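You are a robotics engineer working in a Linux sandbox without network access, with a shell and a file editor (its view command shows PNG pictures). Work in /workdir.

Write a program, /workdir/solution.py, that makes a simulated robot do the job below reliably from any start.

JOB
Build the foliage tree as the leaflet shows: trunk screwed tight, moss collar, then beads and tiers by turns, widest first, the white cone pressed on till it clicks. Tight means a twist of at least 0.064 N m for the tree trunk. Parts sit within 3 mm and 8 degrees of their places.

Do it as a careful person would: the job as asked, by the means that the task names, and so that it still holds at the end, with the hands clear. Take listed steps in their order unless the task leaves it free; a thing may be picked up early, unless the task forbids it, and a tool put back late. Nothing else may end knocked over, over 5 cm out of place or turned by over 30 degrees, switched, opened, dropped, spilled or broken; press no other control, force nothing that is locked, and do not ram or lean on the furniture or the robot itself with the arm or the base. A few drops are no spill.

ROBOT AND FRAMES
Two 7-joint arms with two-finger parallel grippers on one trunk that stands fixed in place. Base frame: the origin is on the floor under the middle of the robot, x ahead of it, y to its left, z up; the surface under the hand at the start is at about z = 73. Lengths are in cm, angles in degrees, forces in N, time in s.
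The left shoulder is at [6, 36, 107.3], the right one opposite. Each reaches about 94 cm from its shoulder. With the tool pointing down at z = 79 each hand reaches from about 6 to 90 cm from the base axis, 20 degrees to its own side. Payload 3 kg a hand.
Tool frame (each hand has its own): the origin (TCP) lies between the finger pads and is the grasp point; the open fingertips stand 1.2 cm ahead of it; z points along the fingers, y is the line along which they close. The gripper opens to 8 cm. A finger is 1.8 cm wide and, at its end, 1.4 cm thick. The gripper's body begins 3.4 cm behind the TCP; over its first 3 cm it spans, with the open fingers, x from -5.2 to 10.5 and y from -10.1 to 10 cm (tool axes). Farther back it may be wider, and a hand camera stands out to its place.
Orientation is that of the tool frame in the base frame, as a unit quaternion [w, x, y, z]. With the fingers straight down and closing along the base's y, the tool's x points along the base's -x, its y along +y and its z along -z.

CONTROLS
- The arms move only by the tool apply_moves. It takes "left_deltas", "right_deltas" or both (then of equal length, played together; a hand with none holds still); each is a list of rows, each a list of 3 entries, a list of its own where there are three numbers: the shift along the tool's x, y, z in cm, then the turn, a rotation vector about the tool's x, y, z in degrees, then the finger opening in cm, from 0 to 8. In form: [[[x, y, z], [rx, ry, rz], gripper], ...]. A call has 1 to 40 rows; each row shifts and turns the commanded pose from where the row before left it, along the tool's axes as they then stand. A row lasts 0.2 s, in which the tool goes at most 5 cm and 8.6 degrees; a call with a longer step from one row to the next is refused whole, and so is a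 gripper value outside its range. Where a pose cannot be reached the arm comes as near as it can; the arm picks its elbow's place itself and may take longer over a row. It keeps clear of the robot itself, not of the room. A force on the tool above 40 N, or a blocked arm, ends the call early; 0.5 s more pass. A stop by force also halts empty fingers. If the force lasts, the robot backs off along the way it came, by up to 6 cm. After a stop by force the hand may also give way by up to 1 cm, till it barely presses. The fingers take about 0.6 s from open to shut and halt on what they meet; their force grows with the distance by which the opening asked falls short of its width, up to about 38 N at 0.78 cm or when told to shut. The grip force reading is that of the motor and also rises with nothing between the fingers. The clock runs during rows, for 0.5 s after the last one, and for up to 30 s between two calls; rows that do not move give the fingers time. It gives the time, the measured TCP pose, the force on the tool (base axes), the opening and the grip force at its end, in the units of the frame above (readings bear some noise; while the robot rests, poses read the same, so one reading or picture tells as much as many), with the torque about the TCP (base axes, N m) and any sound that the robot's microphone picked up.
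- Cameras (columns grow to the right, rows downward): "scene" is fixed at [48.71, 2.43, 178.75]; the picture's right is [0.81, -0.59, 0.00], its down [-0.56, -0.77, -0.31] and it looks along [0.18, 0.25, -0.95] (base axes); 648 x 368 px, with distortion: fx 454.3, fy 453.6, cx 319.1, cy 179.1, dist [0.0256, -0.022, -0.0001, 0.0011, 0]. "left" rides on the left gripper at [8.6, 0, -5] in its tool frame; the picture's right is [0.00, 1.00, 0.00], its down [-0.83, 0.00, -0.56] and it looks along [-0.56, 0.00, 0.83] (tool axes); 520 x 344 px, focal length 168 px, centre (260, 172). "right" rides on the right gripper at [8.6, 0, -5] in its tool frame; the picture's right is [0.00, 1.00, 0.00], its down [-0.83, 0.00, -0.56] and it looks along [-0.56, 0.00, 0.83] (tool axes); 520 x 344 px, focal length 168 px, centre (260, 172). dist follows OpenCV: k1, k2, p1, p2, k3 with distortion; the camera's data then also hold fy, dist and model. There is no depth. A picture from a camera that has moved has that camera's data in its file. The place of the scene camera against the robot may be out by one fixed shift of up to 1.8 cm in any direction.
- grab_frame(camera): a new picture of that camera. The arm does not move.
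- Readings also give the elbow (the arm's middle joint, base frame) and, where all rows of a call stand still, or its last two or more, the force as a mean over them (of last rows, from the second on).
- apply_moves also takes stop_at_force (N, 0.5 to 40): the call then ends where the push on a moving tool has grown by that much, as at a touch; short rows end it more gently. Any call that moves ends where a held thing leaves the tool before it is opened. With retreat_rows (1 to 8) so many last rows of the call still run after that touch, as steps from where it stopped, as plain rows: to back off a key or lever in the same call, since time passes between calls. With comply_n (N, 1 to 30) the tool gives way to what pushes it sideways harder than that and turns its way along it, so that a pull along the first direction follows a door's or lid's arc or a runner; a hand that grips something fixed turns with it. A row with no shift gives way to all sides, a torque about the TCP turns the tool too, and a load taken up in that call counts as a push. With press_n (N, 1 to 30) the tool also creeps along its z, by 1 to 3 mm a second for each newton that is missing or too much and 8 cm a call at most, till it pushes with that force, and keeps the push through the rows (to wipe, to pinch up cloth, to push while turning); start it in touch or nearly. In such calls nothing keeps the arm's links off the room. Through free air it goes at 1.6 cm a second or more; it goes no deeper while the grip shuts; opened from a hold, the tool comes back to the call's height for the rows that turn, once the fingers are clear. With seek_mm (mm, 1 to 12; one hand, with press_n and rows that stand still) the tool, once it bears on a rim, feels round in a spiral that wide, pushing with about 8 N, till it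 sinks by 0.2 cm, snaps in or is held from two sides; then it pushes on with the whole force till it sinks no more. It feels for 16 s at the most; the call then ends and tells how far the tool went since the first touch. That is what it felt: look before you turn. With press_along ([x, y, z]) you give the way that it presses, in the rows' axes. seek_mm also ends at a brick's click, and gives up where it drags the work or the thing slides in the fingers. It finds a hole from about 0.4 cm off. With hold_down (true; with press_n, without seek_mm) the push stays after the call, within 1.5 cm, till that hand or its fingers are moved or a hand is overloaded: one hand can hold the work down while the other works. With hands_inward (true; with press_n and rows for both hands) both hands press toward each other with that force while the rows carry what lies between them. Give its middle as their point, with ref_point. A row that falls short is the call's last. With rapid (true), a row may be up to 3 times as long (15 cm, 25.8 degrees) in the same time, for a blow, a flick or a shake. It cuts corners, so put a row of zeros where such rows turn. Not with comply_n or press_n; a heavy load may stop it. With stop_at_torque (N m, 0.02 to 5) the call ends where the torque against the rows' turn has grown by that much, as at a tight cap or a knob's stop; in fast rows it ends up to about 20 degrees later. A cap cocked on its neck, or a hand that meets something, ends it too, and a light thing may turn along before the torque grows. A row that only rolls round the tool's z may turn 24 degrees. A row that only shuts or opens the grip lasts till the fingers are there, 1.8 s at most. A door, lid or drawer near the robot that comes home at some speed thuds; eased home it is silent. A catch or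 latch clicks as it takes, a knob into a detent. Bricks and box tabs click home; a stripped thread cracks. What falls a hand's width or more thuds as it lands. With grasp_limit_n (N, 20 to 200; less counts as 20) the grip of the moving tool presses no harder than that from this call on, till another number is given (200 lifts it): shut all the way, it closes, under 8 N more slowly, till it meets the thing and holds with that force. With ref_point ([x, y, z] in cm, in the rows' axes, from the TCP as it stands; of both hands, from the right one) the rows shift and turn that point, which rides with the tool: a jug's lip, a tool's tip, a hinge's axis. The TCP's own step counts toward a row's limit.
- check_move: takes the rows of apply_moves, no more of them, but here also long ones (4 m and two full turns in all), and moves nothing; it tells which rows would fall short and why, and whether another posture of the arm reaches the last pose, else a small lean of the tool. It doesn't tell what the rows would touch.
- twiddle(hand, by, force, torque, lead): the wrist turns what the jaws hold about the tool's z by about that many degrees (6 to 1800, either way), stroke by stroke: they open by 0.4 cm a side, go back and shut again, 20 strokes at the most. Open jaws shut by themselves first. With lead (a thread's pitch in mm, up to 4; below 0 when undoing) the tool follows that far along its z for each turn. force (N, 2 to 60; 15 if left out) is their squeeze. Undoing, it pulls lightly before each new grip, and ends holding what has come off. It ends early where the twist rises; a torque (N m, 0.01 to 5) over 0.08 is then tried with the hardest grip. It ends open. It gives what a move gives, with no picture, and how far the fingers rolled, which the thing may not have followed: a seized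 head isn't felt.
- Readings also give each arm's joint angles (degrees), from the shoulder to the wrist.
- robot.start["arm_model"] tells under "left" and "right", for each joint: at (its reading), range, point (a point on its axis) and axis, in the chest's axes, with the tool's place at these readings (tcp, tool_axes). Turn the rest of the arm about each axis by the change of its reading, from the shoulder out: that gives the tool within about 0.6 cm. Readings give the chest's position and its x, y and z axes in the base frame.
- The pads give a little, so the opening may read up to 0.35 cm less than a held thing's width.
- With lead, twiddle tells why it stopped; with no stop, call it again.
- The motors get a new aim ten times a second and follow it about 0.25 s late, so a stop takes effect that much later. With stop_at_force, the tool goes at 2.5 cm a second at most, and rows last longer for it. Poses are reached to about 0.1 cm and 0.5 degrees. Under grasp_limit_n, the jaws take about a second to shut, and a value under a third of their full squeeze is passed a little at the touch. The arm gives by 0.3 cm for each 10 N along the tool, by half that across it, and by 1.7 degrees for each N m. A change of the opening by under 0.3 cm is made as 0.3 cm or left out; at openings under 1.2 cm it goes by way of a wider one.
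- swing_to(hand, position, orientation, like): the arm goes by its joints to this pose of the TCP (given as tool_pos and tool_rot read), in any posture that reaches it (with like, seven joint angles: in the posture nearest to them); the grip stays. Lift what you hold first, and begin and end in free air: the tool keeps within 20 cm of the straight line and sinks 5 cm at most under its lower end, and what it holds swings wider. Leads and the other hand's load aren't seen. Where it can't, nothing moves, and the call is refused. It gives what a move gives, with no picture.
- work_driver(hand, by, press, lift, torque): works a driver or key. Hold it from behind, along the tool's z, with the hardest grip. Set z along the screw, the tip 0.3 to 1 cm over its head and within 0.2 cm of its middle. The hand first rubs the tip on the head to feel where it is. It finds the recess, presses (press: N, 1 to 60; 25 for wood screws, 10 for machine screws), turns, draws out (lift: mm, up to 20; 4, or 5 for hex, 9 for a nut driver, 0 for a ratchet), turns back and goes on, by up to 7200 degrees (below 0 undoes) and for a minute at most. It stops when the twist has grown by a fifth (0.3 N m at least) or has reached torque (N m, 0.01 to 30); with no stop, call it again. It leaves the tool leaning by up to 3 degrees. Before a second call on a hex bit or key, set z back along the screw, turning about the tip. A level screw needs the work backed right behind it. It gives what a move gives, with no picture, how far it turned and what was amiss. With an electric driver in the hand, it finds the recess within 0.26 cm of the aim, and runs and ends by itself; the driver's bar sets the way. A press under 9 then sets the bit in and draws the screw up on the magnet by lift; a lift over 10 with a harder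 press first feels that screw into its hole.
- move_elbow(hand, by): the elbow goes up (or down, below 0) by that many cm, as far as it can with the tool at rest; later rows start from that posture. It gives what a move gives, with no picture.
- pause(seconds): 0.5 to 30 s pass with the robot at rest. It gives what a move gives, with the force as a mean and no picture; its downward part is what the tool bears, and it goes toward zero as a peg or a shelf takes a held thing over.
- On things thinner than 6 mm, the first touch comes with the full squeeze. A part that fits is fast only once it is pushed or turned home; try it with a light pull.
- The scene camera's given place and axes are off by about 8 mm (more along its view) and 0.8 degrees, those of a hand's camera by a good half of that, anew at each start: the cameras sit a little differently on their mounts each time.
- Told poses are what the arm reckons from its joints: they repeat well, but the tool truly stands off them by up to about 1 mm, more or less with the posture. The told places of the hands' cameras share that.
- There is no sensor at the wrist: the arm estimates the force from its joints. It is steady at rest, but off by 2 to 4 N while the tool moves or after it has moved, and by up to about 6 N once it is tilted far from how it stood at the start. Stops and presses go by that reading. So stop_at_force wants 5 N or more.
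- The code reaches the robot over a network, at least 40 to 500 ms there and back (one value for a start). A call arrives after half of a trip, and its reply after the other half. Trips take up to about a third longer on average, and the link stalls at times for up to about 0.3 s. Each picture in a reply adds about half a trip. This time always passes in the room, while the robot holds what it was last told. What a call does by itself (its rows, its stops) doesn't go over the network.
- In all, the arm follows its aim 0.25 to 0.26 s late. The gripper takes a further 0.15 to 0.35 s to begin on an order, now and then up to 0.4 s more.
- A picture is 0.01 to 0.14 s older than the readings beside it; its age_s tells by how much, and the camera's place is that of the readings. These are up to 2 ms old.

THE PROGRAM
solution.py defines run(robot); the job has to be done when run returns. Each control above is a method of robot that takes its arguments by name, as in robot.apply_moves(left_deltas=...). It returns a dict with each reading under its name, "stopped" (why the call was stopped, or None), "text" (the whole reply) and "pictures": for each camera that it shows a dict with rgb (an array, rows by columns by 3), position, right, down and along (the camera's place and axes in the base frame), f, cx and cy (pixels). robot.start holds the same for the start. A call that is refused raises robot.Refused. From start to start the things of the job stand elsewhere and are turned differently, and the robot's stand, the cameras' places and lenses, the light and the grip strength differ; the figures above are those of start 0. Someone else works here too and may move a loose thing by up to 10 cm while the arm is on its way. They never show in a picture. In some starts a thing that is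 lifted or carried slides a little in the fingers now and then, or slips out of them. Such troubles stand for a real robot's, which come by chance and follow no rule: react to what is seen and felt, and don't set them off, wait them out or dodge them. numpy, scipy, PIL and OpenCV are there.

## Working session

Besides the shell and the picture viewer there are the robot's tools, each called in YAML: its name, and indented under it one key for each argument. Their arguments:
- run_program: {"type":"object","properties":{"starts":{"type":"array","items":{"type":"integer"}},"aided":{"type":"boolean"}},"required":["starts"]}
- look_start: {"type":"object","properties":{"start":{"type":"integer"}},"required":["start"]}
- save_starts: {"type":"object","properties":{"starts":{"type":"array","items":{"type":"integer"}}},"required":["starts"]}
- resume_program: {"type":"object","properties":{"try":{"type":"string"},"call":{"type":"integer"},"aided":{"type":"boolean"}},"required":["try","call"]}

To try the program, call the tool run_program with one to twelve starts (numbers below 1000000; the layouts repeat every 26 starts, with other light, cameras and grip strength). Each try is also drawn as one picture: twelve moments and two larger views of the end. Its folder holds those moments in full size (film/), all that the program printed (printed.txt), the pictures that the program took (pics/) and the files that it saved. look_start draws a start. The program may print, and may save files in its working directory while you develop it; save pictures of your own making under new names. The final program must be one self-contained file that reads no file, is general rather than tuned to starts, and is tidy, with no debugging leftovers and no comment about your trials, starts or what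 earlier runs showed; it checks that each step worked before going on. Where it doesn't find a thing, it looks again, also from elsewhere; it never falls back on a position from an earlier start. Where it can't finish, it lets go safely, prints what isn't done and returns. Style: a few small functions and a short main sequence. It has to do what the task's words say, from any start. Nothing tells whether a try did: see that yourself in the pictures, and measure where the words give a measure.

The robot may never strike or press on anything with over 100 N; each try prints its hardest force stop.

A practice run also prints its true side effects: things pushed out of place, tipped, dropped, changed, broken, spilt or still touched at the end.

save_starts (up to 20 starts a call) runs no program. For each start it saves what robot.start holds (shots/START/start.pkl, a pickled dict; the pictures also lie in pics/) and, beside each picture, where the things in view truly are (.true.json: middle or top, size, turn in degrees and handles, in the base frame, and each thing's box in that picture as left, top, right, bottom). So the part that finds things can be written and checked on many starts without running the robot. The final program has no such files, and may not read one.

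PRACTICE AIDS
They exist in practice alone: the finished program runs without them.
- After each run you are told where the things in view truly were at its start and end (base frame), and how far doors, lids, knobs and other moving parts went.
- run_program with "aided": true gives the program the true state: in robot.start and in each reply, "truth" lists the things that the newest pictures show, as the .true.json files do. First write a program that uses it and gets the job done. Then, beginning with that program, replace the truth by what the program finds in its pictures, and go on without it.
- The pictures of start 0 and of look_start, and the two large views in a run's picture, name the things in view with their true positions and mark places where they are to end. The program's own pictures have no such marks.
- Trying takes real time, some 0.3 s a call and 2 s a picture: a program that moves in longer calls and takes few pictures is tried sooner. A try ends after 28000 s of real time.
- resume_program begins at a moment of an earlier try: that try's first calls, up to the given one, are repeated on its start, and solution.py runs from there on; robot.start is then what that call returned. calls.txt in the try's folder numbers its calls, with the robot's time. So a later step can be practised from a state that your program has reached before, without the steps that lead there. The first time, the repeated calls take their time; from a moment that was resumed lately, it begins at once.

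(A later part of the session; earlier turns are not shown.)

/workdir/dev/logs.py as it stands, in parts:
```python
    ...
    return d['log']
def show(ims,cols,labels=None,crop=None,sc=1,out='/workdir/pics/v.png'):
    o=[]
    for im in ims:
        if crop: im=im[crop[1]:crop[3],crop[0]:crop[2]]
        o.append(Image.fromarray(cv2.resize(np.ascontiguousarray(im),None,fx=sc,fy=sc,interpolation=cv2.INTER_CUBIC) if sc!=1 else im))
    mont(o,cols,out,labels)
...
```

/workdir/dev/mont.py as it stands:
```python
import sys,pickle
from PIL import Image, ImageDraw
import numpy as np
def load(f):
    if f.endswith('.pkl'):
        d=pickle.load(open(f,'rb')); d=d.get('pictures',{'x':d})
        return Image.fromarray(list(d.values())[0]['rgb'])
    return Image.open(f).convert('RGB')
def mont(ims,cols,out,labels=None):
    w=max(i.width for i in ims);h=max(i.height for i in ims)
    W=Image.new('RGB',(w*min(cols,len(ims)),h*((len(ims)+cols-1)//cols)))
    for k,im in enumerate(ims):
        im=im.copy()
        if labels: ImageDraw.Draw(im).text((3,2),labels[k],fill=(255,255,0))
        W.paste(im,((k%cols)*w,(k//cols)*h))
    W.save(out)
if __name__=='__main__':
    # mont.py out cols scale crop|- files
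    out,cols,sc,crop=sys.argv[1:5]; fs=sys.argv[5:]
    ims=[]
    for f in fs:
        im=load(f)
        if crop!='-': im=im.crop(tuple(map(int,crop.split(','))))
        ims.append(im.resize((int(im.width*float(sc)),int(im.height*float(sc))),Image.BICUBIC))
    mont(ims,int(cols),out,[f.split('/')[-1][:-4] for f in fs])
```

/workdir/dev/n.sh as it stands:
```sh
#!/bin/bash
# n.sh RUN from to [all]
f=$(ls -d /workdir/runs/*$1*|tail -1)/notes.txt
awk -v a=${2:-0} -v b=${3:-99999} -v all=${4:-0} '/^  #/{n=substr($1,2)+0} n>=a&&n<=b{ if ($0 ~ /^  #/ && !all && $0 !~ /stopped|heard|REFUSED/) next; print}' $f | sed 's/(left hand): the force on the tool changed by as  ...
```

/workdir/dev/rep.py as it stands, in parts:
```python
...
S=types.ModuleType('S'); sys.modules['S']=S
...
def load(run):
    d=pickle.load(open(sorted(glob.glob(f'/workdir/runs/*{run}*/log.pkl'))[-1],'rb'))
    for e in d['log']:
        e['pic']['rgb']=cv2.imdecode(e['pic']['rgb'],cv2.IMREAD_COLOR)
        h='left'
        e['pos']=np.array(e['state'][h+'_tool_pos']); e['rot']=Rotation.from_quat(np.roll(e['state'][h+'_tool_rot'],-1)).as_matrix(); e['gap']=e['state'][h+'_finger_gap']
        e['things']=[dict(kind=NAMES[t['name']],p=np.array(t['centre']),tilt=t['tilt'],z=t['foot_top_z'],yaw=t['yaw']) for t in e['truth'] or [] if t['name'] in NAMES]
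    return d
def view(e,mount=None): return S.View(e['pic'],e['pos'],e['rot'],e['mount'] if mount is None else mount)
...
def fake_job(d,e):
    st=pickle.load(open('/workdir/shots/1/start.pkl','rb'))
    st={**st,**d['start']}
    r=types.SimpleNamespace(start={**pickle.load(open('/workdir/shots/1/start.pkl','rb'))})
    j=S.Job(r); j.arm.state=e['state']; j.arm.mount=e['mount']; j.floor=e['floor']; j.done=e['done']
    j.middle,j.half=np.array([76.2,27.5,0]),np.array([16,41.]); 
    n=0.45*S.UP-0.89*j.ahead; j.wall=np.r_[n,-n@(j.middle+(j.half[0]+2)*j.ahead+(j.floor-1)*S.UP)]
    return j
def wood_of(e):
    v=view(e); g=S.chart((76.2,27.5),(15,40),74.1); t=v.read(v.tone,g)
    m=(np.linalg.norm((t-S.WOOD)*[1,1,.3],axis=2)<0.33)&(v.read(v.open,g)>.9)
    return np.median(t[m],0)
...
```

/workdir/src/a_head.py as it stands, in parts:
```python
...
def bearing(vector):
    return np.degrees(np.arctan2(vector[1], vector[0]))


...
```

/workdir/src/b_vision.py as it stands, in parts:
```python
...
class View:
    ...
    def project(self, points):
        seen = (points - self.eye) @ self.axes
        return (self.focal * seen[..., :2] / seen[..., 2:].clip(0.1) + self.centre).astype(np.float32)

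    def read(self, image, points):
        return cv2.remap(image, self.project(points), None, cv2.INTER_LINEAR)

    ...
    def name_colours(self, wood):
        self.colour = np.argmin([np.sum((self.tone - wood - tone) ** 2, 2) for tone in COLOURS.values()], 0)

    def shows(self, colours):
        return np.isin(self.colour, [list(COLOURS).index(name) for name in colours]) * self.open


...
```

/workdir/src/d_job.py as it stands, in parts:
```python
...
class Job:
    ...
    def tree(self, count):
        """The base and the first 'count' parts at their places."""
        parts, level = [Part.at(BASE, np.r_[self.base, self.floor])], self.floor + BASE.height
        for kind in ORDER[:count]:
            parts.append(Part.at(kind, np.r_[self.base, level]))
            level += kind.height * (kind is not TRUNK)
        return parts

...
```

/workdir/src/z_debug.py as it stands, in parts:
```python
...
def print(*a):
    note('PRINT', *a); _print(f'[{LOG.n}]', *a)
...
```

```bash
cd /workdir; for s in 101 104 105 106; do echo == $s; cat runs/015_start$s/printed.txt | cut -c1-200; done; W=210 dev/n.sh 015_start105 0 330
```

```text
== 101
[46] Setback: the moss collar has gone from its place
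[608] Setback: stopped in row 8 (left hand): the held thing left the tool; the commanded pose is now the measured one
[883] Setback: the white cone does not go on
[980] Setback: the white cone does not go on
[1077] Setback: the white cone does not go on
[1170] Setback: the white cone does not go on
[1263] Setback: the white cone does not go on
[1350] Setback: the white cone does not go on
[1398] The tree is built.
== 104
[212] Setback: the trunk does not get tight
[247] Setback: the trunk is out of the hand's reach
[258] Setback: the trunk is out of the hand's reach
[269] Setback: the trunk is out of the hand's reach
[280] Setback: the trunk is out of the hand's reach
[291] Setback: the trunk is out of the hand's reach
[295] Not done (the trunk is out of the hand's reach): trunk, moss collar, bead, widest tier, bead, wide tier, bead, middle tier, bead, narrow tier, bead, narrowest tier, white cone.
== 105
[433] Setback: the fingers landed on something by the wide tier
[834] Setback: the white cone does not go on
[882] The tree is built.
== 106
[293] Setback: the fingers missed the widest tier
[681] Setback: the fingers landed on something by the white cone
[700] Setback: the fingers landed on something by the white cone
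[793] Setback: the white cone does not go on
[880] Setback: the white cone does not go on
[930] The tree is built.
BOARD [76.18 27.74  0.  ] [16.15 41.4 ] [ 1.   -0.01  0.  ] [-0.34 -0.25  2.6 ]
FIT survey/find_trunk trunk pic4 score 0.58 foot [67.35 15.45 74.1 ] moved [-0.1  -0.52  0.  ] axis [0. 0. 1.] err [-0.35 -0.55] top 0.10 tilt 0
SURVEY done=0 pic4 base(67.7,27.7):0.80 trunk(67.5,16.0):0.62 widest ti(82.7,57.7):0.49 wide tier(83.5,-3.0):0.68 middle ti(81.5,11.5):0.46 narrow ti(79.7,42.7):0.56 narrowest(69.5,50.5):0.68 moss coll(67.2,40.
FIT calibrate moss collar pic4 score 0.89 foot [67.1  40.07 74.72] moved [-0.1  -0.14  0.62] axis [0. 0. 1.] err [-0.1   0.07] top 0.62 tilt 0
  #44 82s apply calibrate [67.24, 40.18, 75.49] gap 7.99 F [-1.8, 0.5, 0.2] stopped in row 30 touch
MOUNT [ 8.66  0.21 -4.66] [-0.15 -0.06 -0.31] worst 1.3 floor 74.15
FIT survey/find_trunk trunk pic15 score 0.64 foot [67.52 15.81 74.15] moved [-0.18  0.1   0.  ] axis [0. 0. 1.] err [-0.18 -0.19] top 0.15 tilt 0
SURVEY done=0 pic15 base(67.7,27.7):0.87 trunk(67.7,15.7):0.63 widest ti(82.5,57.5):0.51 wide tier(83.5,-2.8):0.67 middle ti(81.5,11.7):0.47 narrow ti(79.2,42.5):0.56 narrowest(69.5,50.0):0.69 moss coll(67.2,40
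FIT examine bead pic15 score 0.74 foot [79.47 27.4  74.06] moved [ 0.02 -0.07 -0.09] axis [0. 0. 1.] err [-0.13 -0.1 ] top -0.04 tilt 0
CHOOSE bead [79.47 27.4  74.15] -> [65.18 58.74 74.15] room 3.0 z [ 0.17 -0.04 -0.98] q [  -9.   32.   20.   83.  -12.   57. -179.]
FIT relocate/take bead pic16 score 0.65 foot [79.58 27.39 74.15] moved [ 0.11 -0.01  0.  ] axis [0. 0. 1.] err [-0.02 -0.11] top 0.05 tilt 0
  #68 142s apply relocate/set_down [65.26, 58.68, 75.64] gap 2.46 F [0.0, 0.0, 1.1] stopped in row 19 touch
FIT survey/find_trunk trunk pic19 score 0.64 foot [67.55 15.77 74.15] moved [-0.16  0.06  0.  ] axis [0. 0. 1.] err [-0.15 -0.23] top 0.15 tilt 0
SURVEY done=0 pic19 base(67.7,27.7):0.87 trunk(67.7,15.7):0.64 widest ti(82.5,57.5):0.49 wide tier(83.2,-2.8):0.66 middle ti(81.5,11.5):0.43 narrow ti(79.5,42.5):0.54 narrowest(69.5,50.0):0.67 moss coll(67.2,40
FIT examine bead pic19 score 0.74 foot [79.55 21.61 74.14] moved [-0.15 -0.1  -0.01] axis [0. 0. 1.] err [-0.15 -0.09] top 0.04 tilt 0
CHOOSE bead [79.55 21.61 74.15] -> [65.18  3.24 74.15] room 1.8 z [-0.09  0.15 -0.98] q [ 15.  50.  -4.  48.  -4.  89. -48.]
FIT relocate/take bead pic20 score 0.73 foot [79.64 21.61 74.15] moved [ 0.09 -0.    0.  ] axis [0. 0. 1.] err [-0.06 -0.09] top 0.05 tilt 0
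FIT survey/find_trunk trunk pic23 score 0.63 foot [67.53 15.78 74.15] moved [-0.18 -0.18  0.  ] axis [0. 0. 1.] err [-0.17 -0.22] top 0.15 tilt 0
SURVEY done=0 pic23 base(67.7,27.7):0.87 trunk(67.7,16.0):0.63 widest ti(82.5,57.5):0.50 wide tier(83.5,-2.8):0.66 middle ti(81.2,11.7):0.46 narrow ti(79.5,42.5):0.55 narrowest(69.5,50.0):0.69 moss coll(67.2,40
FIT examine bead pic23 score 0.74 foot [79.48 33.22 74.23] moved [0.03 0.01 0.08] axis [0. 0. 1.] err [-0.22 -0.08] top 0.13 tilt 0
CHOOSE bead [79.48 33.22 74.15] -> [68.18 64.74 74.15] room 2.9 z [ 0.31  0.14 -0.94] q [  -3.   27.    8.   93.  -18.   44. -141.]
FIT relocate/take bead pic24 score 0.66 foot [79.61 33.21 74.15] moved [ 0.13 -0.01  0.  ] axis [0. 0. 1.] err [-0.09 -0.09] top 0.05 tilt 0
FIT survey/find_trunk trunk pic27 score 0.63 foot [67.57 15.83 74.15] moved [-0.13 -0.13  0.  ] axis [0. 0. 1.] err [-0.13 -0.17] top 0.15 tilt 0
SURVEY done=0 pic27 base(67.7,27.7):0.87 trunk(67.7,16.0):0.63 widest ti(82.5,57.5):0.49 wide tier(83.2,-2.8):0.67 middle ti(81.5,11.7):0.45 narrow ti(79.5,42.5):0.54 narrowest(69.5,50.0):0.65 moss coll(67.2,40
FIT examine white cone pic27 score 0.63 foot [85.28 30.45 74.31] moved [ 0.33 -0.01  0.16] axis [0. 0. 1.] err [-0.12 -0.05] top 0.21 tilt 0
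CHOOSE white cone [85.28 30.45 74.15] -> [65.18 -4.26 74.15] room 3.2 z [ 0.17  0.   -0.98] q [   4.   44.   -0.   61.   -0.   65. -176.]
FIT relocate/take white cone pic28 score 0.60 foot [85.23 30.42 74.15] moved [-0.05 -0.03  0.  ] axis [0. 0. 1.] err [-0.17 -0.08] top 0.05 tilt 0
FIT survey/find_trunk trunk pic31 score 0.62 foot [67.56 15.82 74.15] moved [-0.15  0.11  0.  ] axis [0. 0. 1.] err [-0.14 -0.18] top 0.15 tilt 0
SURVEY done=0 pic31 base(67.7,27.7):0.87 trunk(67.7,15.7):0.62 widest ti(82.5,57.5):0.49 wide tier(83.2,-2.8):0.66 middle ti(81.5,11.7):0.46 narrow ti(79.5,42.5):0.55 narrowest(69.5,50.0):0.67 moss coll(67.2,40
CHOOSE trunk [67.56 15.82 74.15] -> [67.7  27.71 77.95] room 12.8 z [ 0.  0. -1.] q [ 18.  19.  -0.  99.   0.  62. -90.]
FIT take trunk pic33 score 0.62 foot [67.54 15.95 74.15] moved [-0.02  0.13  0.  ] axis [0. 0. 1.] err [-0.16 -0.05] top 0.15 tilt 0
  #173 374s apply stand_trunk [70.62, 26.77, 90.77] gap 1.51 F [-1.3, -2.5, 0.0] stopped in row 22 touch
FIT stand_trunk/check_hold trunk pic34 score 0.70 foot [70.57 26.83 80.38] moved [-0.04  0.04  0.  ] axis [ 0.   -0.01  1.  ] err [-0.11 -0.04] top 0.08 tilt 0
FIT stand_trunk base pic34 score 0.46 foot [67.48 27.4  74.15] moved [-0.22 -0.31  0.  ] axis [0. 0. 1.] err [-0.22 -0.1 ] top -1.35 tilt 0
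  #180 384s apply stand_trunk/lower [67.57, 27.44, 91.18] gap 1.51 F [-1.2, -2.3, 0.9] stopped in row 10 touch
LOWERED trunk [67.51 27.43 78.56] goal [67.48 27.4  77.95]
FIT survey/find_trunk trunk pic37 score 0.69 foot [67.55 27.43 78.55] moved [-0.15 -0.28  0.  ] axis [0. 0. 1.] err [-0.05 -0.07] top 0.05 tilt 0
SURVEY done=0 pic37 base(67.7,27.7):0.82 trunk(67.7,27.7):0.56 widest ti(82.7,57.5):0.48 wide tier(83.2,-2.8):0.66 middle ti(81.5,11.7):0.45 narrow ti(79.5,42.5):0.55 narrowest(69.5,50.0):0.64 moss coll(67.2,40
FIT screw_trunk/sight_tree trunk pic39 score 0.68 foot [67.5  27.47 78.15] moved [0.02 0.06 0.  ] axis [0. 0. 1.] err [-0.1  -0.03] top -0.35 tilt 0
  #208 513s twidd screw_trunk [67.61, 27.36, 90.75] gap 2.54 F [-1.2, -1.3, 1.1] q [-4, 25, 12, 111, -6, 46, -78] fingers rolled: 110.0 | strokes: 3 | stopped: the twist at the wrist rose to the torque asked fo
FIT screw_trunk/sight_tree trunk pic41 score 0.81 foot [67.62 27.41 78.15] moved [ 0.12 -0.05  0.  ] axis [0. 0. 1.] err [-0.08  0.01] top 0.05 tilt 0
SURVEY done=1 pic44 base(67.7,27.5):0.82 widest ti(82.7,57.5):0.48 wide tier(83.2,-2.8):0.67 middle ti(81.5,11.7):0.46 narrow ti(79.5,42.5):0.55 narrowest(69.5,50.0):0.66 moss coll(67.2,40.0):0.86 bead(65.2,3.2
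FIT examine moss collar pic44 score 0.82 foot [67.11 39.94 74.32] moved [-0.09 -0.02  0.17] axis [0. 0. 1.] err [-0.09 -0.06] top 0.22 tilt 0
CHOOSE moss collar [67.11 39.94 74.15] -> [67.62 27.41 89.25] room 3.5 z [ 0.05  0.17 -0.98] q [ -16.   12.   15.  111.  -15.   56. -101.]
FIT take moss collar pic45 score 0.94 foot [67.1  39.92 74.15] moved [-0.01 -0.01  0.  ] axis [0. 0. 1.] err [-0.1  -0.08] top 0.05 tilt 0
FIT mount_part/check_hold moss collar pic46 score 0.79 foot [67.65 27.36 95.93] moved [ 0.04 -0.04  0.42] axis [ 0. -0.  1.] err [-0.05 -0.04] top -0.07 tilt 1
LOWERED moss collar [67.6  27.42 89.28] goal [67.62 27.41 89.25]
FIT mount_part trunk pic47 score 0.70 foot [67.65 27.35 78.15] moved [ 0.04 -0.06  0.  ] axis [0. 0. 1.] err [-0.05 -0.05] top 0.05 tilt 0
  #248 581s apply mount_part/release [67.57, 27.44, 90.81] gap 6.78 F [-0.5, -1.6, 1.0] q [13, 28, -4, 103, -5, 57, -34] heard: thud
FIT mount_part/sight_tree trunk pic49 score 0.79 foot [67.62 27.41 78.15] moved [ 0. -0.  0.] axis [0. 0. 1.] err [-0.08  0.01] top 0.05 tilt 0
FIT mount_part moss collar pic49 score 0.73 foot [67.62 27.41 78.1 ] moved [ 0.    0.   -0.05] axis [0. 0. 1.] err [-0.08  0.01] top 0.00 tilt 0
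SURVEY done=2 pic52 base(67.7,27.7):0.76 widest ti(82.5,57.5):0.51 wide tier(83.2,-2.8):0.66 middle ti(81.2,11.7):0.46 narrow ti(79.5,42.5):0.55 narrowest(69.5,50.0):0.64 bead(65.2,3.2):0.69 bead(72.0,3.2):0.65
FIT examine bead pic52 score 0.67 foot [70.03  8.95 74.14] moved [-0.17 -0.01 -0.02] axis [0. 0. 1.] err [-0.17 -0.05] top 0.04 tilt 0
CHOOSE bead [70.03  8.95 74.15] -> [67.62 27.41 89.25] room 2.9 z [ 0.17  0.3  -0.94] q [ 23.  28.   6.  87. -25.  67. -82.]
FIT take bead pic53 score 0.74 foot [70.12  8.95 74.15] moved [0.09 0.01 0.  ] axis [0. 0. 1.] err [-0.08 -0.05] top 0.05 tilt 0
FIT mount_part/check_hold bead pic54 score 0.81 foot [67.72 27.41 95.84] moved [ 0.07 -0.01  0.41] axis [-0. -0.  1.] err [ 0.02 -0.1 ] top -0.06 tilt 0
LOWERED bead [67.71 27.42 89.33] goal [67.62 27.41 89.25]
FIT mount_part trunk pic55 score 0.50 foot [67.95 27.3  78.15] moved [ 0.33 -0.11  0.  ] axis [0. 0. 1.] err [ 0.25 -0.1 ] top 0.05 tilt 0
  #287 651s apply mount_part/release [67.66, 27.43, 91.0] gap 4.05 F [-0.2, -1.4, -0.2] q [10, 35, -2, 90, 0, 75, -4] heard: thud
FIT mount_part/sight_tree trunk pic57 score 0.80 foot [67.62 27.41 78.15] moved [-0. -0.  0.] axis [0. 0. 1.] err [-0.08  0.01] top 0.05 tilt 0
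FIT mount_part bead pic57 score 0.84 foot [67.62 27.41 79.2 ] moved [0.   0.   0.05] axis [0. 0. 1.] err [-0.08  0.01] top 0.10 tilt 0
SURVEY done=3 pic60 base(67.7,27.7):0.74 widest ti(82.5,57.5):0.49 wide tier(83.2,-2.8):0.66 middle ti(81.5,11.5):0.46 narrow ti(79.5,42.5):0.54 narrowest(69.5,50.0):0.64 bead(65.2,3.2):0.69 bead(72.2,3.0):0.63
FIT examine widest tier pic60 score 0.68 foot [82.45 57.74 74.61] moved [ 0.    0.28 -0.44] axis [0. 0. 1.] err [-0.25 -0.26] top -0.39 tilt 0
CHOOSE widest tier [82.45 57.74 75.05] -> [67.62 27.41 88.65] room 5.9 z [ 0.16  0.07 -0.98] q [ -15.   45.   -1.   61.   -1.   65. -171.]
FIT take widest tier pic61 score 0.70 foot [82.62 57.91 75.05] moved [0.16 0.17 0.  ] axis [0. 0. 1.] err [-0.08 -0.09] top 0.05 tilt 0
FIT mount_part/check_hold widest tier pic62 score 0.61 foot [67.2  27.42 95.35] moved [-0.43 -0.   -0.04] axis [0. 0. 1.] err [-0.6  -0.07] top -0.45 tilt 0
  #323 715s apply mount_part/lower [68.02, 27.39, 94.49] gap 2.51 F [-0.3, -1.8, 0.5] stopped in row 14 touch
  #326 718s apply mount_part/lower [68.16, 27.41, 94.5] gap 2.51 F [-2.5, -0.8, 1.3] stopped in row 4 touchh
  #329 722s apply mount_part/lower [68.09, 27.58, 94.45] gap 2.51 F [-2.4, -1.7, 0.2] stopped in row 5 touchh
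```

```bash
cd /workdir; cat dev/logs.py | head -40; cat > dev/t7.py <<'E'
from rep import *
d=load(sys.argv[1]); L=d['log']; ims=[]
for i,e in enumerate(L):
    if e['tag'].endswith('sight_tree') and L[i-1]['tag'].endswith('sight_tree'):
        v=view(e); c=v.project(np.array([67.7,27.5,86.])).astype(int)
        im=e['pic']['rgb'][max(0,c[1]-75):c[1]+75,c[0]-70:c[0]+70]
        im=cv2.resize(im,(280,300),interpolation=cv2.INTER_CUBIC); cv2.putText(im,f"{i} d{e['done']}",(2,14),0,0.5,(255,0,0),1); ims.append(im)
ims+= [ims[0]*0]*(-len(ims)%5)
im=np.vstack([np.hstack(ims[i:i+5]) for i in range(0,len(ims),5)])
cv2.imwrite('/workdir/pics/v.png',im[...,::-1])
E
cd dev; python t7.py 015_start105
```

```text
import pickle,glob,cv2,numpy as np,sys
sys.path.insert(0,'/workdir/dev')
from mont import mont
from PIL import Image
from scipy.spatial.transform import Rotation
np.set_printoptions(precision=2,suppress=True,linewidth=200)
NAMES = {"moss collar": "collar", "spacer bead": "bead", "white cone topper": "topper", "tree trunk": "trunk", "concrete tree base": "base",
         **{k + " tier": k for k in ("widest", "wide", "middle", "narrow", "narrowest")}}
def load(run):
    d=pickle.load(open(glob.glob(f'/workdir/runs/*{run}/log.pkl')[-1],'rb'))
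    for e in d['log']:
        e['pic']['rgb']=cv2.imdecode(e['pic']['rgb'],cv2.IMREAD_COLOR)
        h=e['cam'] if e['cam']!='scene' else 'left'
        e['pos']=np.array(e['state'][h+'_tool_pos']); e['rot']=Rotation.from_quat(np.roll(e['state'][h+'_tool_rot'],-1)).as_matrix(); e['gap']=e['state'][h+'_finger_gap']
        e['things']=[dict(kind=NAMES[t['name']],p=np.array(t['centre']),tilt=t['tilt'],z=t['foot_top_z'],yaw=t['yaw']) for t in e['truth'] or [] if t['name'] in NAMES]
    return d['log']
def show(ims,cols,labels=None,crop=None,sc=1,out='/workdir/pics/v.png'):
    o=[]
    for im in ims:
        if crop: im=im[crop[1]:crop[3],crop[0]:crop[2]]
        o.append(Image.fromarray(cv2.resize(np.ascontiguousarray(im),None,fx=sc,fy=sc,interpolation=cv2.INTER_CUBIC) if sc!=1 else im))
    mont(o,cols,out,labels)
_load=load
def load(run):
    L=_load(run)
    H=[e for e in L if e['cam']=='left']
    A=np.concatenate([np.c_[e['rot'],np.eye(3)] for e in H]); y=np.concatenate([e['pic']['position']-e['pos'] for e in H])
    x,*_=np.linalg.lstsq(A,y,rcond=None)
    for e in H: e['pic']['position']=np.array(e['pic']['position'])-x[3:]
    return LTraceback (most recent call last):
  File "/workdir/dev/t7.py", line 8, in <module>
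    ims+= [ims[0]*0]*(-len(ims)%5)
           ~~~^^^
IndexError: list index out of range
```

View /workdir/pics/v.png

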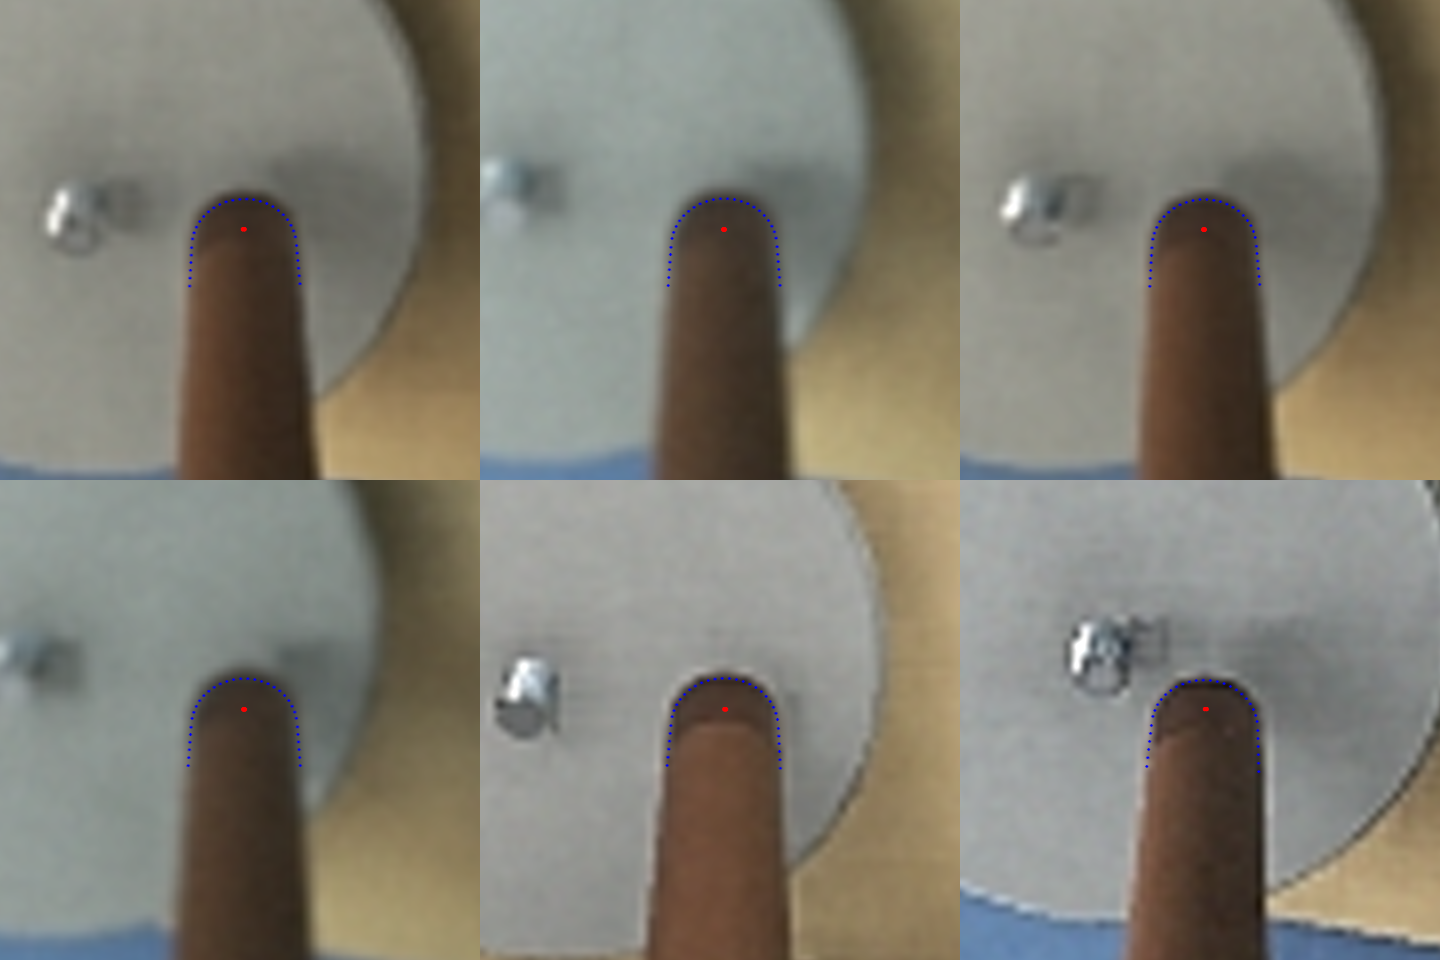

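```bash
cd /workdir/dev; sed -i "s/e\['tag'\].endswith('sight_tree') and L\[i-1\]\['tag'\].endswith('sight_tree')/'sight_tree' in e['tag'] and 'sight_tree' in L[i-1]['tag']/" t7.py; python t7.py 015_start105
```

```text
(no output)
```

View /workdir/pics/v.png

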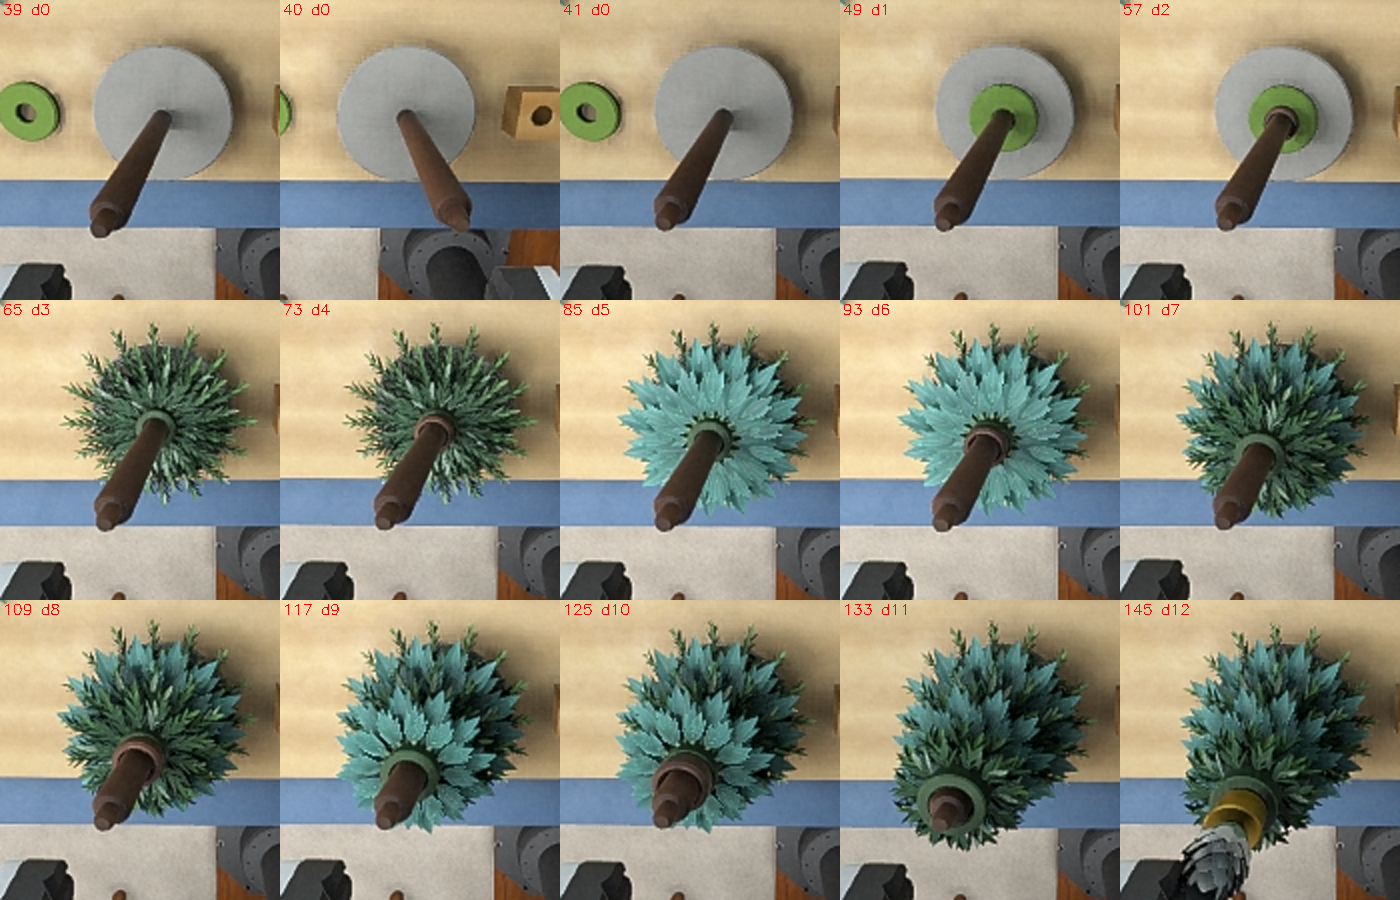

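```bash
cd /workdir/runs; grep -l "left the tool" */notes.txt */printed.txt */calls.txt 2>/dev/null | head -30; grep -h -B2 "left the tool" 01[345]*/notes.txt | cut -c1-220; grep -H "left the tool" 011*/printed.txt | cut -c1-220; head -5 015_start101/calls.txt | cut -c1-200
```

```text
014_start104/notes.txt
015_start101/notes.txt
010_start101/printed.txt
010_start102/printed.txt
014_start104/printed.txt
015_start101/printed.txt
  #91 152s apply relocate/set_down/carry [79.57, 21.7, 103.09] gap 2.48 F [-0.4, 0.6, -0.4] q [14, 50, -2, 47, -6, 90, -47] 
  #92 155s swing relocate/set_down/carry [64.97, 4.78, 103.18] gap 2.48 F [0.6, 1.8, 0.0] q [17, 21, 15, 98, -17, 59, -105] 
  #93 156s apply relocate/set_down/carry [65.03, 4.8, 93.84] gap 0.0 F [0.2, -0.6, 0.4] q [18, 28, 13, 102, -21, 48, -101] heard: thud | stopped in row 3 (left hand): the held thing left the tool; the comman
PRINT Setback: stopped in row 3 (left hand): the held thing left the tool; the commanded pose is now the measured one
--
  #606 1292s apply take [65.53, -2.36, 75.7] gap 4.18 F [1.4, 2.2, 1.0] q [39, 56, -6, 79, -5, 50, -57] 
  #607 1294s apply take [65.54, -2.36, 75.71] gap 2.48 F [1.5, 2.1, 1.0] q [39, 56, -6, 79, -5, 50, -57] 
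  #608 1296s apply mount_part/carry [65.48, -2.23, 103.15] gap 0.0 F [2.6, 1.1, 1.3] q [40, 34, -7, 75, -5, 76, -60] heard: thud | stopped in row 8 (left hand): the held thing left the tool; the comman
PRINT Setback: stopped in row 8 (left hand): the held thing left the tool; the commanded pose is now the measured one
1 2.9 s apply_moves
2 7.4 s swing_to
3 8.6 s pause
4 8.9 s grab_frame
5 10.2 s swing_to
```

```bash
cd /workdir/runs; grep -h "left the tool" 010*/printed.txt | cut -c1-250; for f in 011*/printed.txt; do echo $f $(wc -l < $f); grep -i -E "lost|slip|thud|drop|left the" $f | cut -c1-160 | head -3; done; ls 011_start101; python - <<'E'
import sys; sys.path.insert(0,'/workdir/dev')
from rep import *
for r,a in (('014_start104',91),('015_start101',606)):
    d=load(r)
    for e in d['log']:
        if a<e['n']<a+14: print(r,e['n'],e['tag'],[(t['p'],t['tilt']) for t in e['things'] if t['kind']=='bead'])
E
```

```text
  #75 116s apply l [70.06, 62.98, 90.46] gap 0.0 gf 27.7 F [2.2, 3.2, 2.3] q [-24, 32, 2, 102, -2, 36, -177] heard: thud | stopped in row 4 (left hand): the held thing left the tool; the commanded pose is now the 
  #23 32s apply l [65.09, -1.08, 76.81] gap 1.34 gf 0.0 F [-0.5, 1.0, -0.7] q [34, 49, 1, 93, -34, 35, -82] stopped in row 1 (left hand): the held thing left the tool; the commanded pose is now the 
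  #239 390s apply l [81.67, 11.25, 92.07] gap 0.0 gf 29.2 F [0.1, 1.5, -0.6] q [18, 45, 0, 80, -3, 35, -171] stopped in row 5 (left hand): the held thing left the tool; the commanded pose is now the 
011_start101/printed.txt 0
011_start102/printed.txt 0
011_start103/printed.txt 0
011_start104/printed.txt 0
011_start105/printed.txt 0
011_start106/printed.txt 0
011_start107/printed.txt 0
011_start108/printed.txt 0
011_start109/printed.txt 0
011_start110/printed.txt 0
011_start111/printed.txt 0
011_start112/printed.txt 0
calls.txt
film
film.png
log.pkl
notes.txt
pics
printed.txt
solution.py
014_start104 99 survey/look_down [(array([79.7, 33.3, 74.7]), 0), (array([65.1, 57.4, 74.7]), 0), (array([65.1,  4.8, 74.7]), 0), (array([70.2,  9. , 74.7]), 0), (array([72.3,  3. , 74.7]), 0)]
014_start104 102 survey/look_down [(array([79.7, 33.3, 74.7]), 0), (array([65.1, 57.4, 74.7]), 0), (array([65.1,  4.8, 74.7]), 0), (array([70.2,  9. , 74.7]), 0), (array([72.3,  3. , 74.7]), 0)]
015_start101 613 survey/look_down [(array([65.4, -8.6, 74.7]), 0), (array([67.7, 27.4, 82.3]), 0), (array([65.6, -2. , 74.7]), 0), (array([67.8, 27.5, 79.7]), 0), (array([67.7, 27.4, 84.8]), 0)]
015_start101 616 survey/look_down [(array([65.4, -8.6, 74.7]), 0), (array([67.7, 27.4, 82.3]), 0), (array([65.6, -2. , 74.7]), 0), (array([67.8, 27.5, 79.7]), 0), (array([67.7, 27.4, 84.8]), 0)]
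015_start101 619 survey/look_down [(array([65.4, -8.6, 74.7]), 0), (array([67.7, 27.4, 82.3]), 0), (array([65.6, -2. , 74.7]), 0), (array([67.8, 27.5, 79.7]), 0), (array([67.7, 27.4, 84.8]), 0)]
```

```bash
cd /workdir/dev; cat > t8.py <<'E'
from rep import *
def share(views,part,angs,r,lev,cols):
    out=[]
    for v in views:
        a=np.radians(S.bearing(v.eye-part.foot)+np.r_[angs,-angs])
        pts=part.foot+np.c_[r*np.cos(a),r*np.sin(a),np.full(len(a),lev)]
        out.append(v.read(v.shows(cols),pts[None]).mean())
    return np.mean(out)
for run in ('014_start101','014_start104','015_start101','015_start105','015_start106'):
    d=load(run); L=d['log']; wood=wood_of(L[1]); pos=[];neg=[]
    for f in d['fits']:
        if f['tag'].endswith('sight_tree') and f['views']==2 and f['score']>0.45:
            e=L[f['pic']]; vs=[view(L[f['pic']-1]),view(e)]
            for v in vs: v.name_colours(wood)
            j=fake_job(d,e); j.base=f['ends'][0,:2]
            for k,o in ((e['done']+1,pos),(e['done']+2,neg)):
                if 2<=k<=13:
                    p=j.tree(k)[-1]
                    cols=('green','teal','lime','grey') if p.kind in S.TIERS else p.kind.colours
                    o.append(f"{p.kind.name[:6]} {share(vs,p,np.arange(40,91,10),min(1.05,p.kind.width/2-.25),0.9,cols):.2f}")
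    print(run,'\n +',*pos,'\n -',*neg)
E
python t8.py
```

```text
014_start101 
 + moss c 0.73 
 - moss c 0.00 moss c 0.00 bead 0.00
014_start104 
 + moss c 0.76 
 - moss c 0.00 moss c 0.00 bead 0.00
015_start101 
 + moss c 0.64 bead 0.19 widest 1.00 bead 0.57 wide t 1.00 bead 0.45 middle 1.00 bead 0.76 narrow 1.00 bead 0.68 narrow 1.00 white  0.12 
 - moss c 0.00 moss c 0.00 bead 0.00 widest 0.12 bead 0.00 wide t 0.01 bead 0.01 middle 0.17 bead 0.01 narrow 0.12 bead 0.02 narrow 0.40 white  0.00
015_start105 
 + moss c 0.72 bead 0.41 widest 1.00 bead 0.63 wide t 1.00 bead 0.48 middle 1.00 bead 0.85 narrow 1.00 bead 0.68 narrow 1.00 white  0.24 
 - moss c 0.00 moss c 0.00 bead 0.00 widest 0.13 bead 0.00 wide t 0.00 bead 0.00 middle 0.15 bead 0.00 narrow 0.08 bead 0.02 narrow 0.28 white  0.00
015_start106 
 + moss c 0.62 bead 0.58 widest 1.00 bead 0.42 wide t 1.00 bead 0.85 middle 1.00 bead 0.56 narrow 1.00 bead 0.80 narrow 1.00 white  0.84 
 - moss c 0.00 moss c 0.00 bead 0.00 widest 0.07 bead 0.00 wide t 0.01 bead 0.00 middle 0.17 bead 0.01 narrow 0.12 bead 0.06 narrow 0.34 white  0.00
```

```bash
cd /workdir/dev; cat > t8.py <<'E'
from rep import *
def tone(views,part,angs,r,lev):
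    out=[]
    for v in views:
        a=np.radians(S.bearing(v.eye-part.foot)+np.r_[angs,-angs])
        pts=part.foot+np.c_[r*np.cos(a),r*np.sin(a),np.full(len(a),lev)]
        out.append(v.read(v.tone,pts[None])[0])
    return np.median(np.concatenate(out),0)
R={}
for run in ('014_start101','014_start104','015_start101','015_start105','015_start106'):
    d=load(run); L=d['log']; wood=wood_of(L[1])
    for f in d['fits']:
        if f['tag'].endswith('sight_tree') and f['views']==2 and f['score']>0.45:
            e=L[f['pic']]; vs=[view(L[f['pic']-1]),view(e)]
            j=fake_job(d,e); j.base=f['ends'][0,:2] if e['done']<12 else np.array([67.65,27.45])
            for k,o in ((e['done']+1,'+'),(e['done']+2,'-')):
                if 2<=k<=13:
                    p=j.tree(k)[-1]
                    c=p.kind is S.CONE
                    R.setdefault(('tier' if p.kind in S.TIERS else p.kind.name,o),[]).append(tone(vs,p,np.arange(30,81,10) if not c else np.arange(0,51,10),1.05 if not c else .95,0.9 if not c else .6)-wood)
for k,v in sorted(R.items()): v=np.array(v); print(k,len(v),'min',v.min(0),'max',v.max(0),'mean',v.mean(0))
E
python t8.py
```

```text
('bead', '+') 15 min [-0.39  0.08 -0.61] max [-0.05  0.16 -0.34] mean [-0.19  0.13 -0.46]
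('bead', '-') 17 min [ 0.67 -0.31 -0.66] max [ 0.93  0.07 -0.32] mean [ 0.78 -0.05 -0.45]
('moss collar', '+') 5 min [ 0.92 -0.3  -0.22] max [ 0.99 -0.27 -0.15] mean [ 0.95 -0.29 -0.19]
('moss collar', '-') 10 min [ 0.32  0.22 -0.22] max [ 0.37  0.24 -0.14] mean [ 0.34  0.23 -0.18]
('tier', '+') 15 min [ 0.88  0.   -0.41] max [ 1.08  0.07 -0.26] mean [ 0.99  0.04 -0.32]
('tier', '-') 15 min [-0.29  0.05 -0.68] max [-0.04  0.14 -0.52] mean [-0.2  0.1 -0.6]
('white cone', '+') 3 min [-0.22 -0.68 -0.42] max [-0.04 -0.6  -0.39] mean [-0.14 -0.64 -0.4 ]
('white cone', '-') 3 min [-0.14  0.1  -0.6 ] max [-0.07  0.16 -0.49] mean [-0.1   0.14 -0.55]
```

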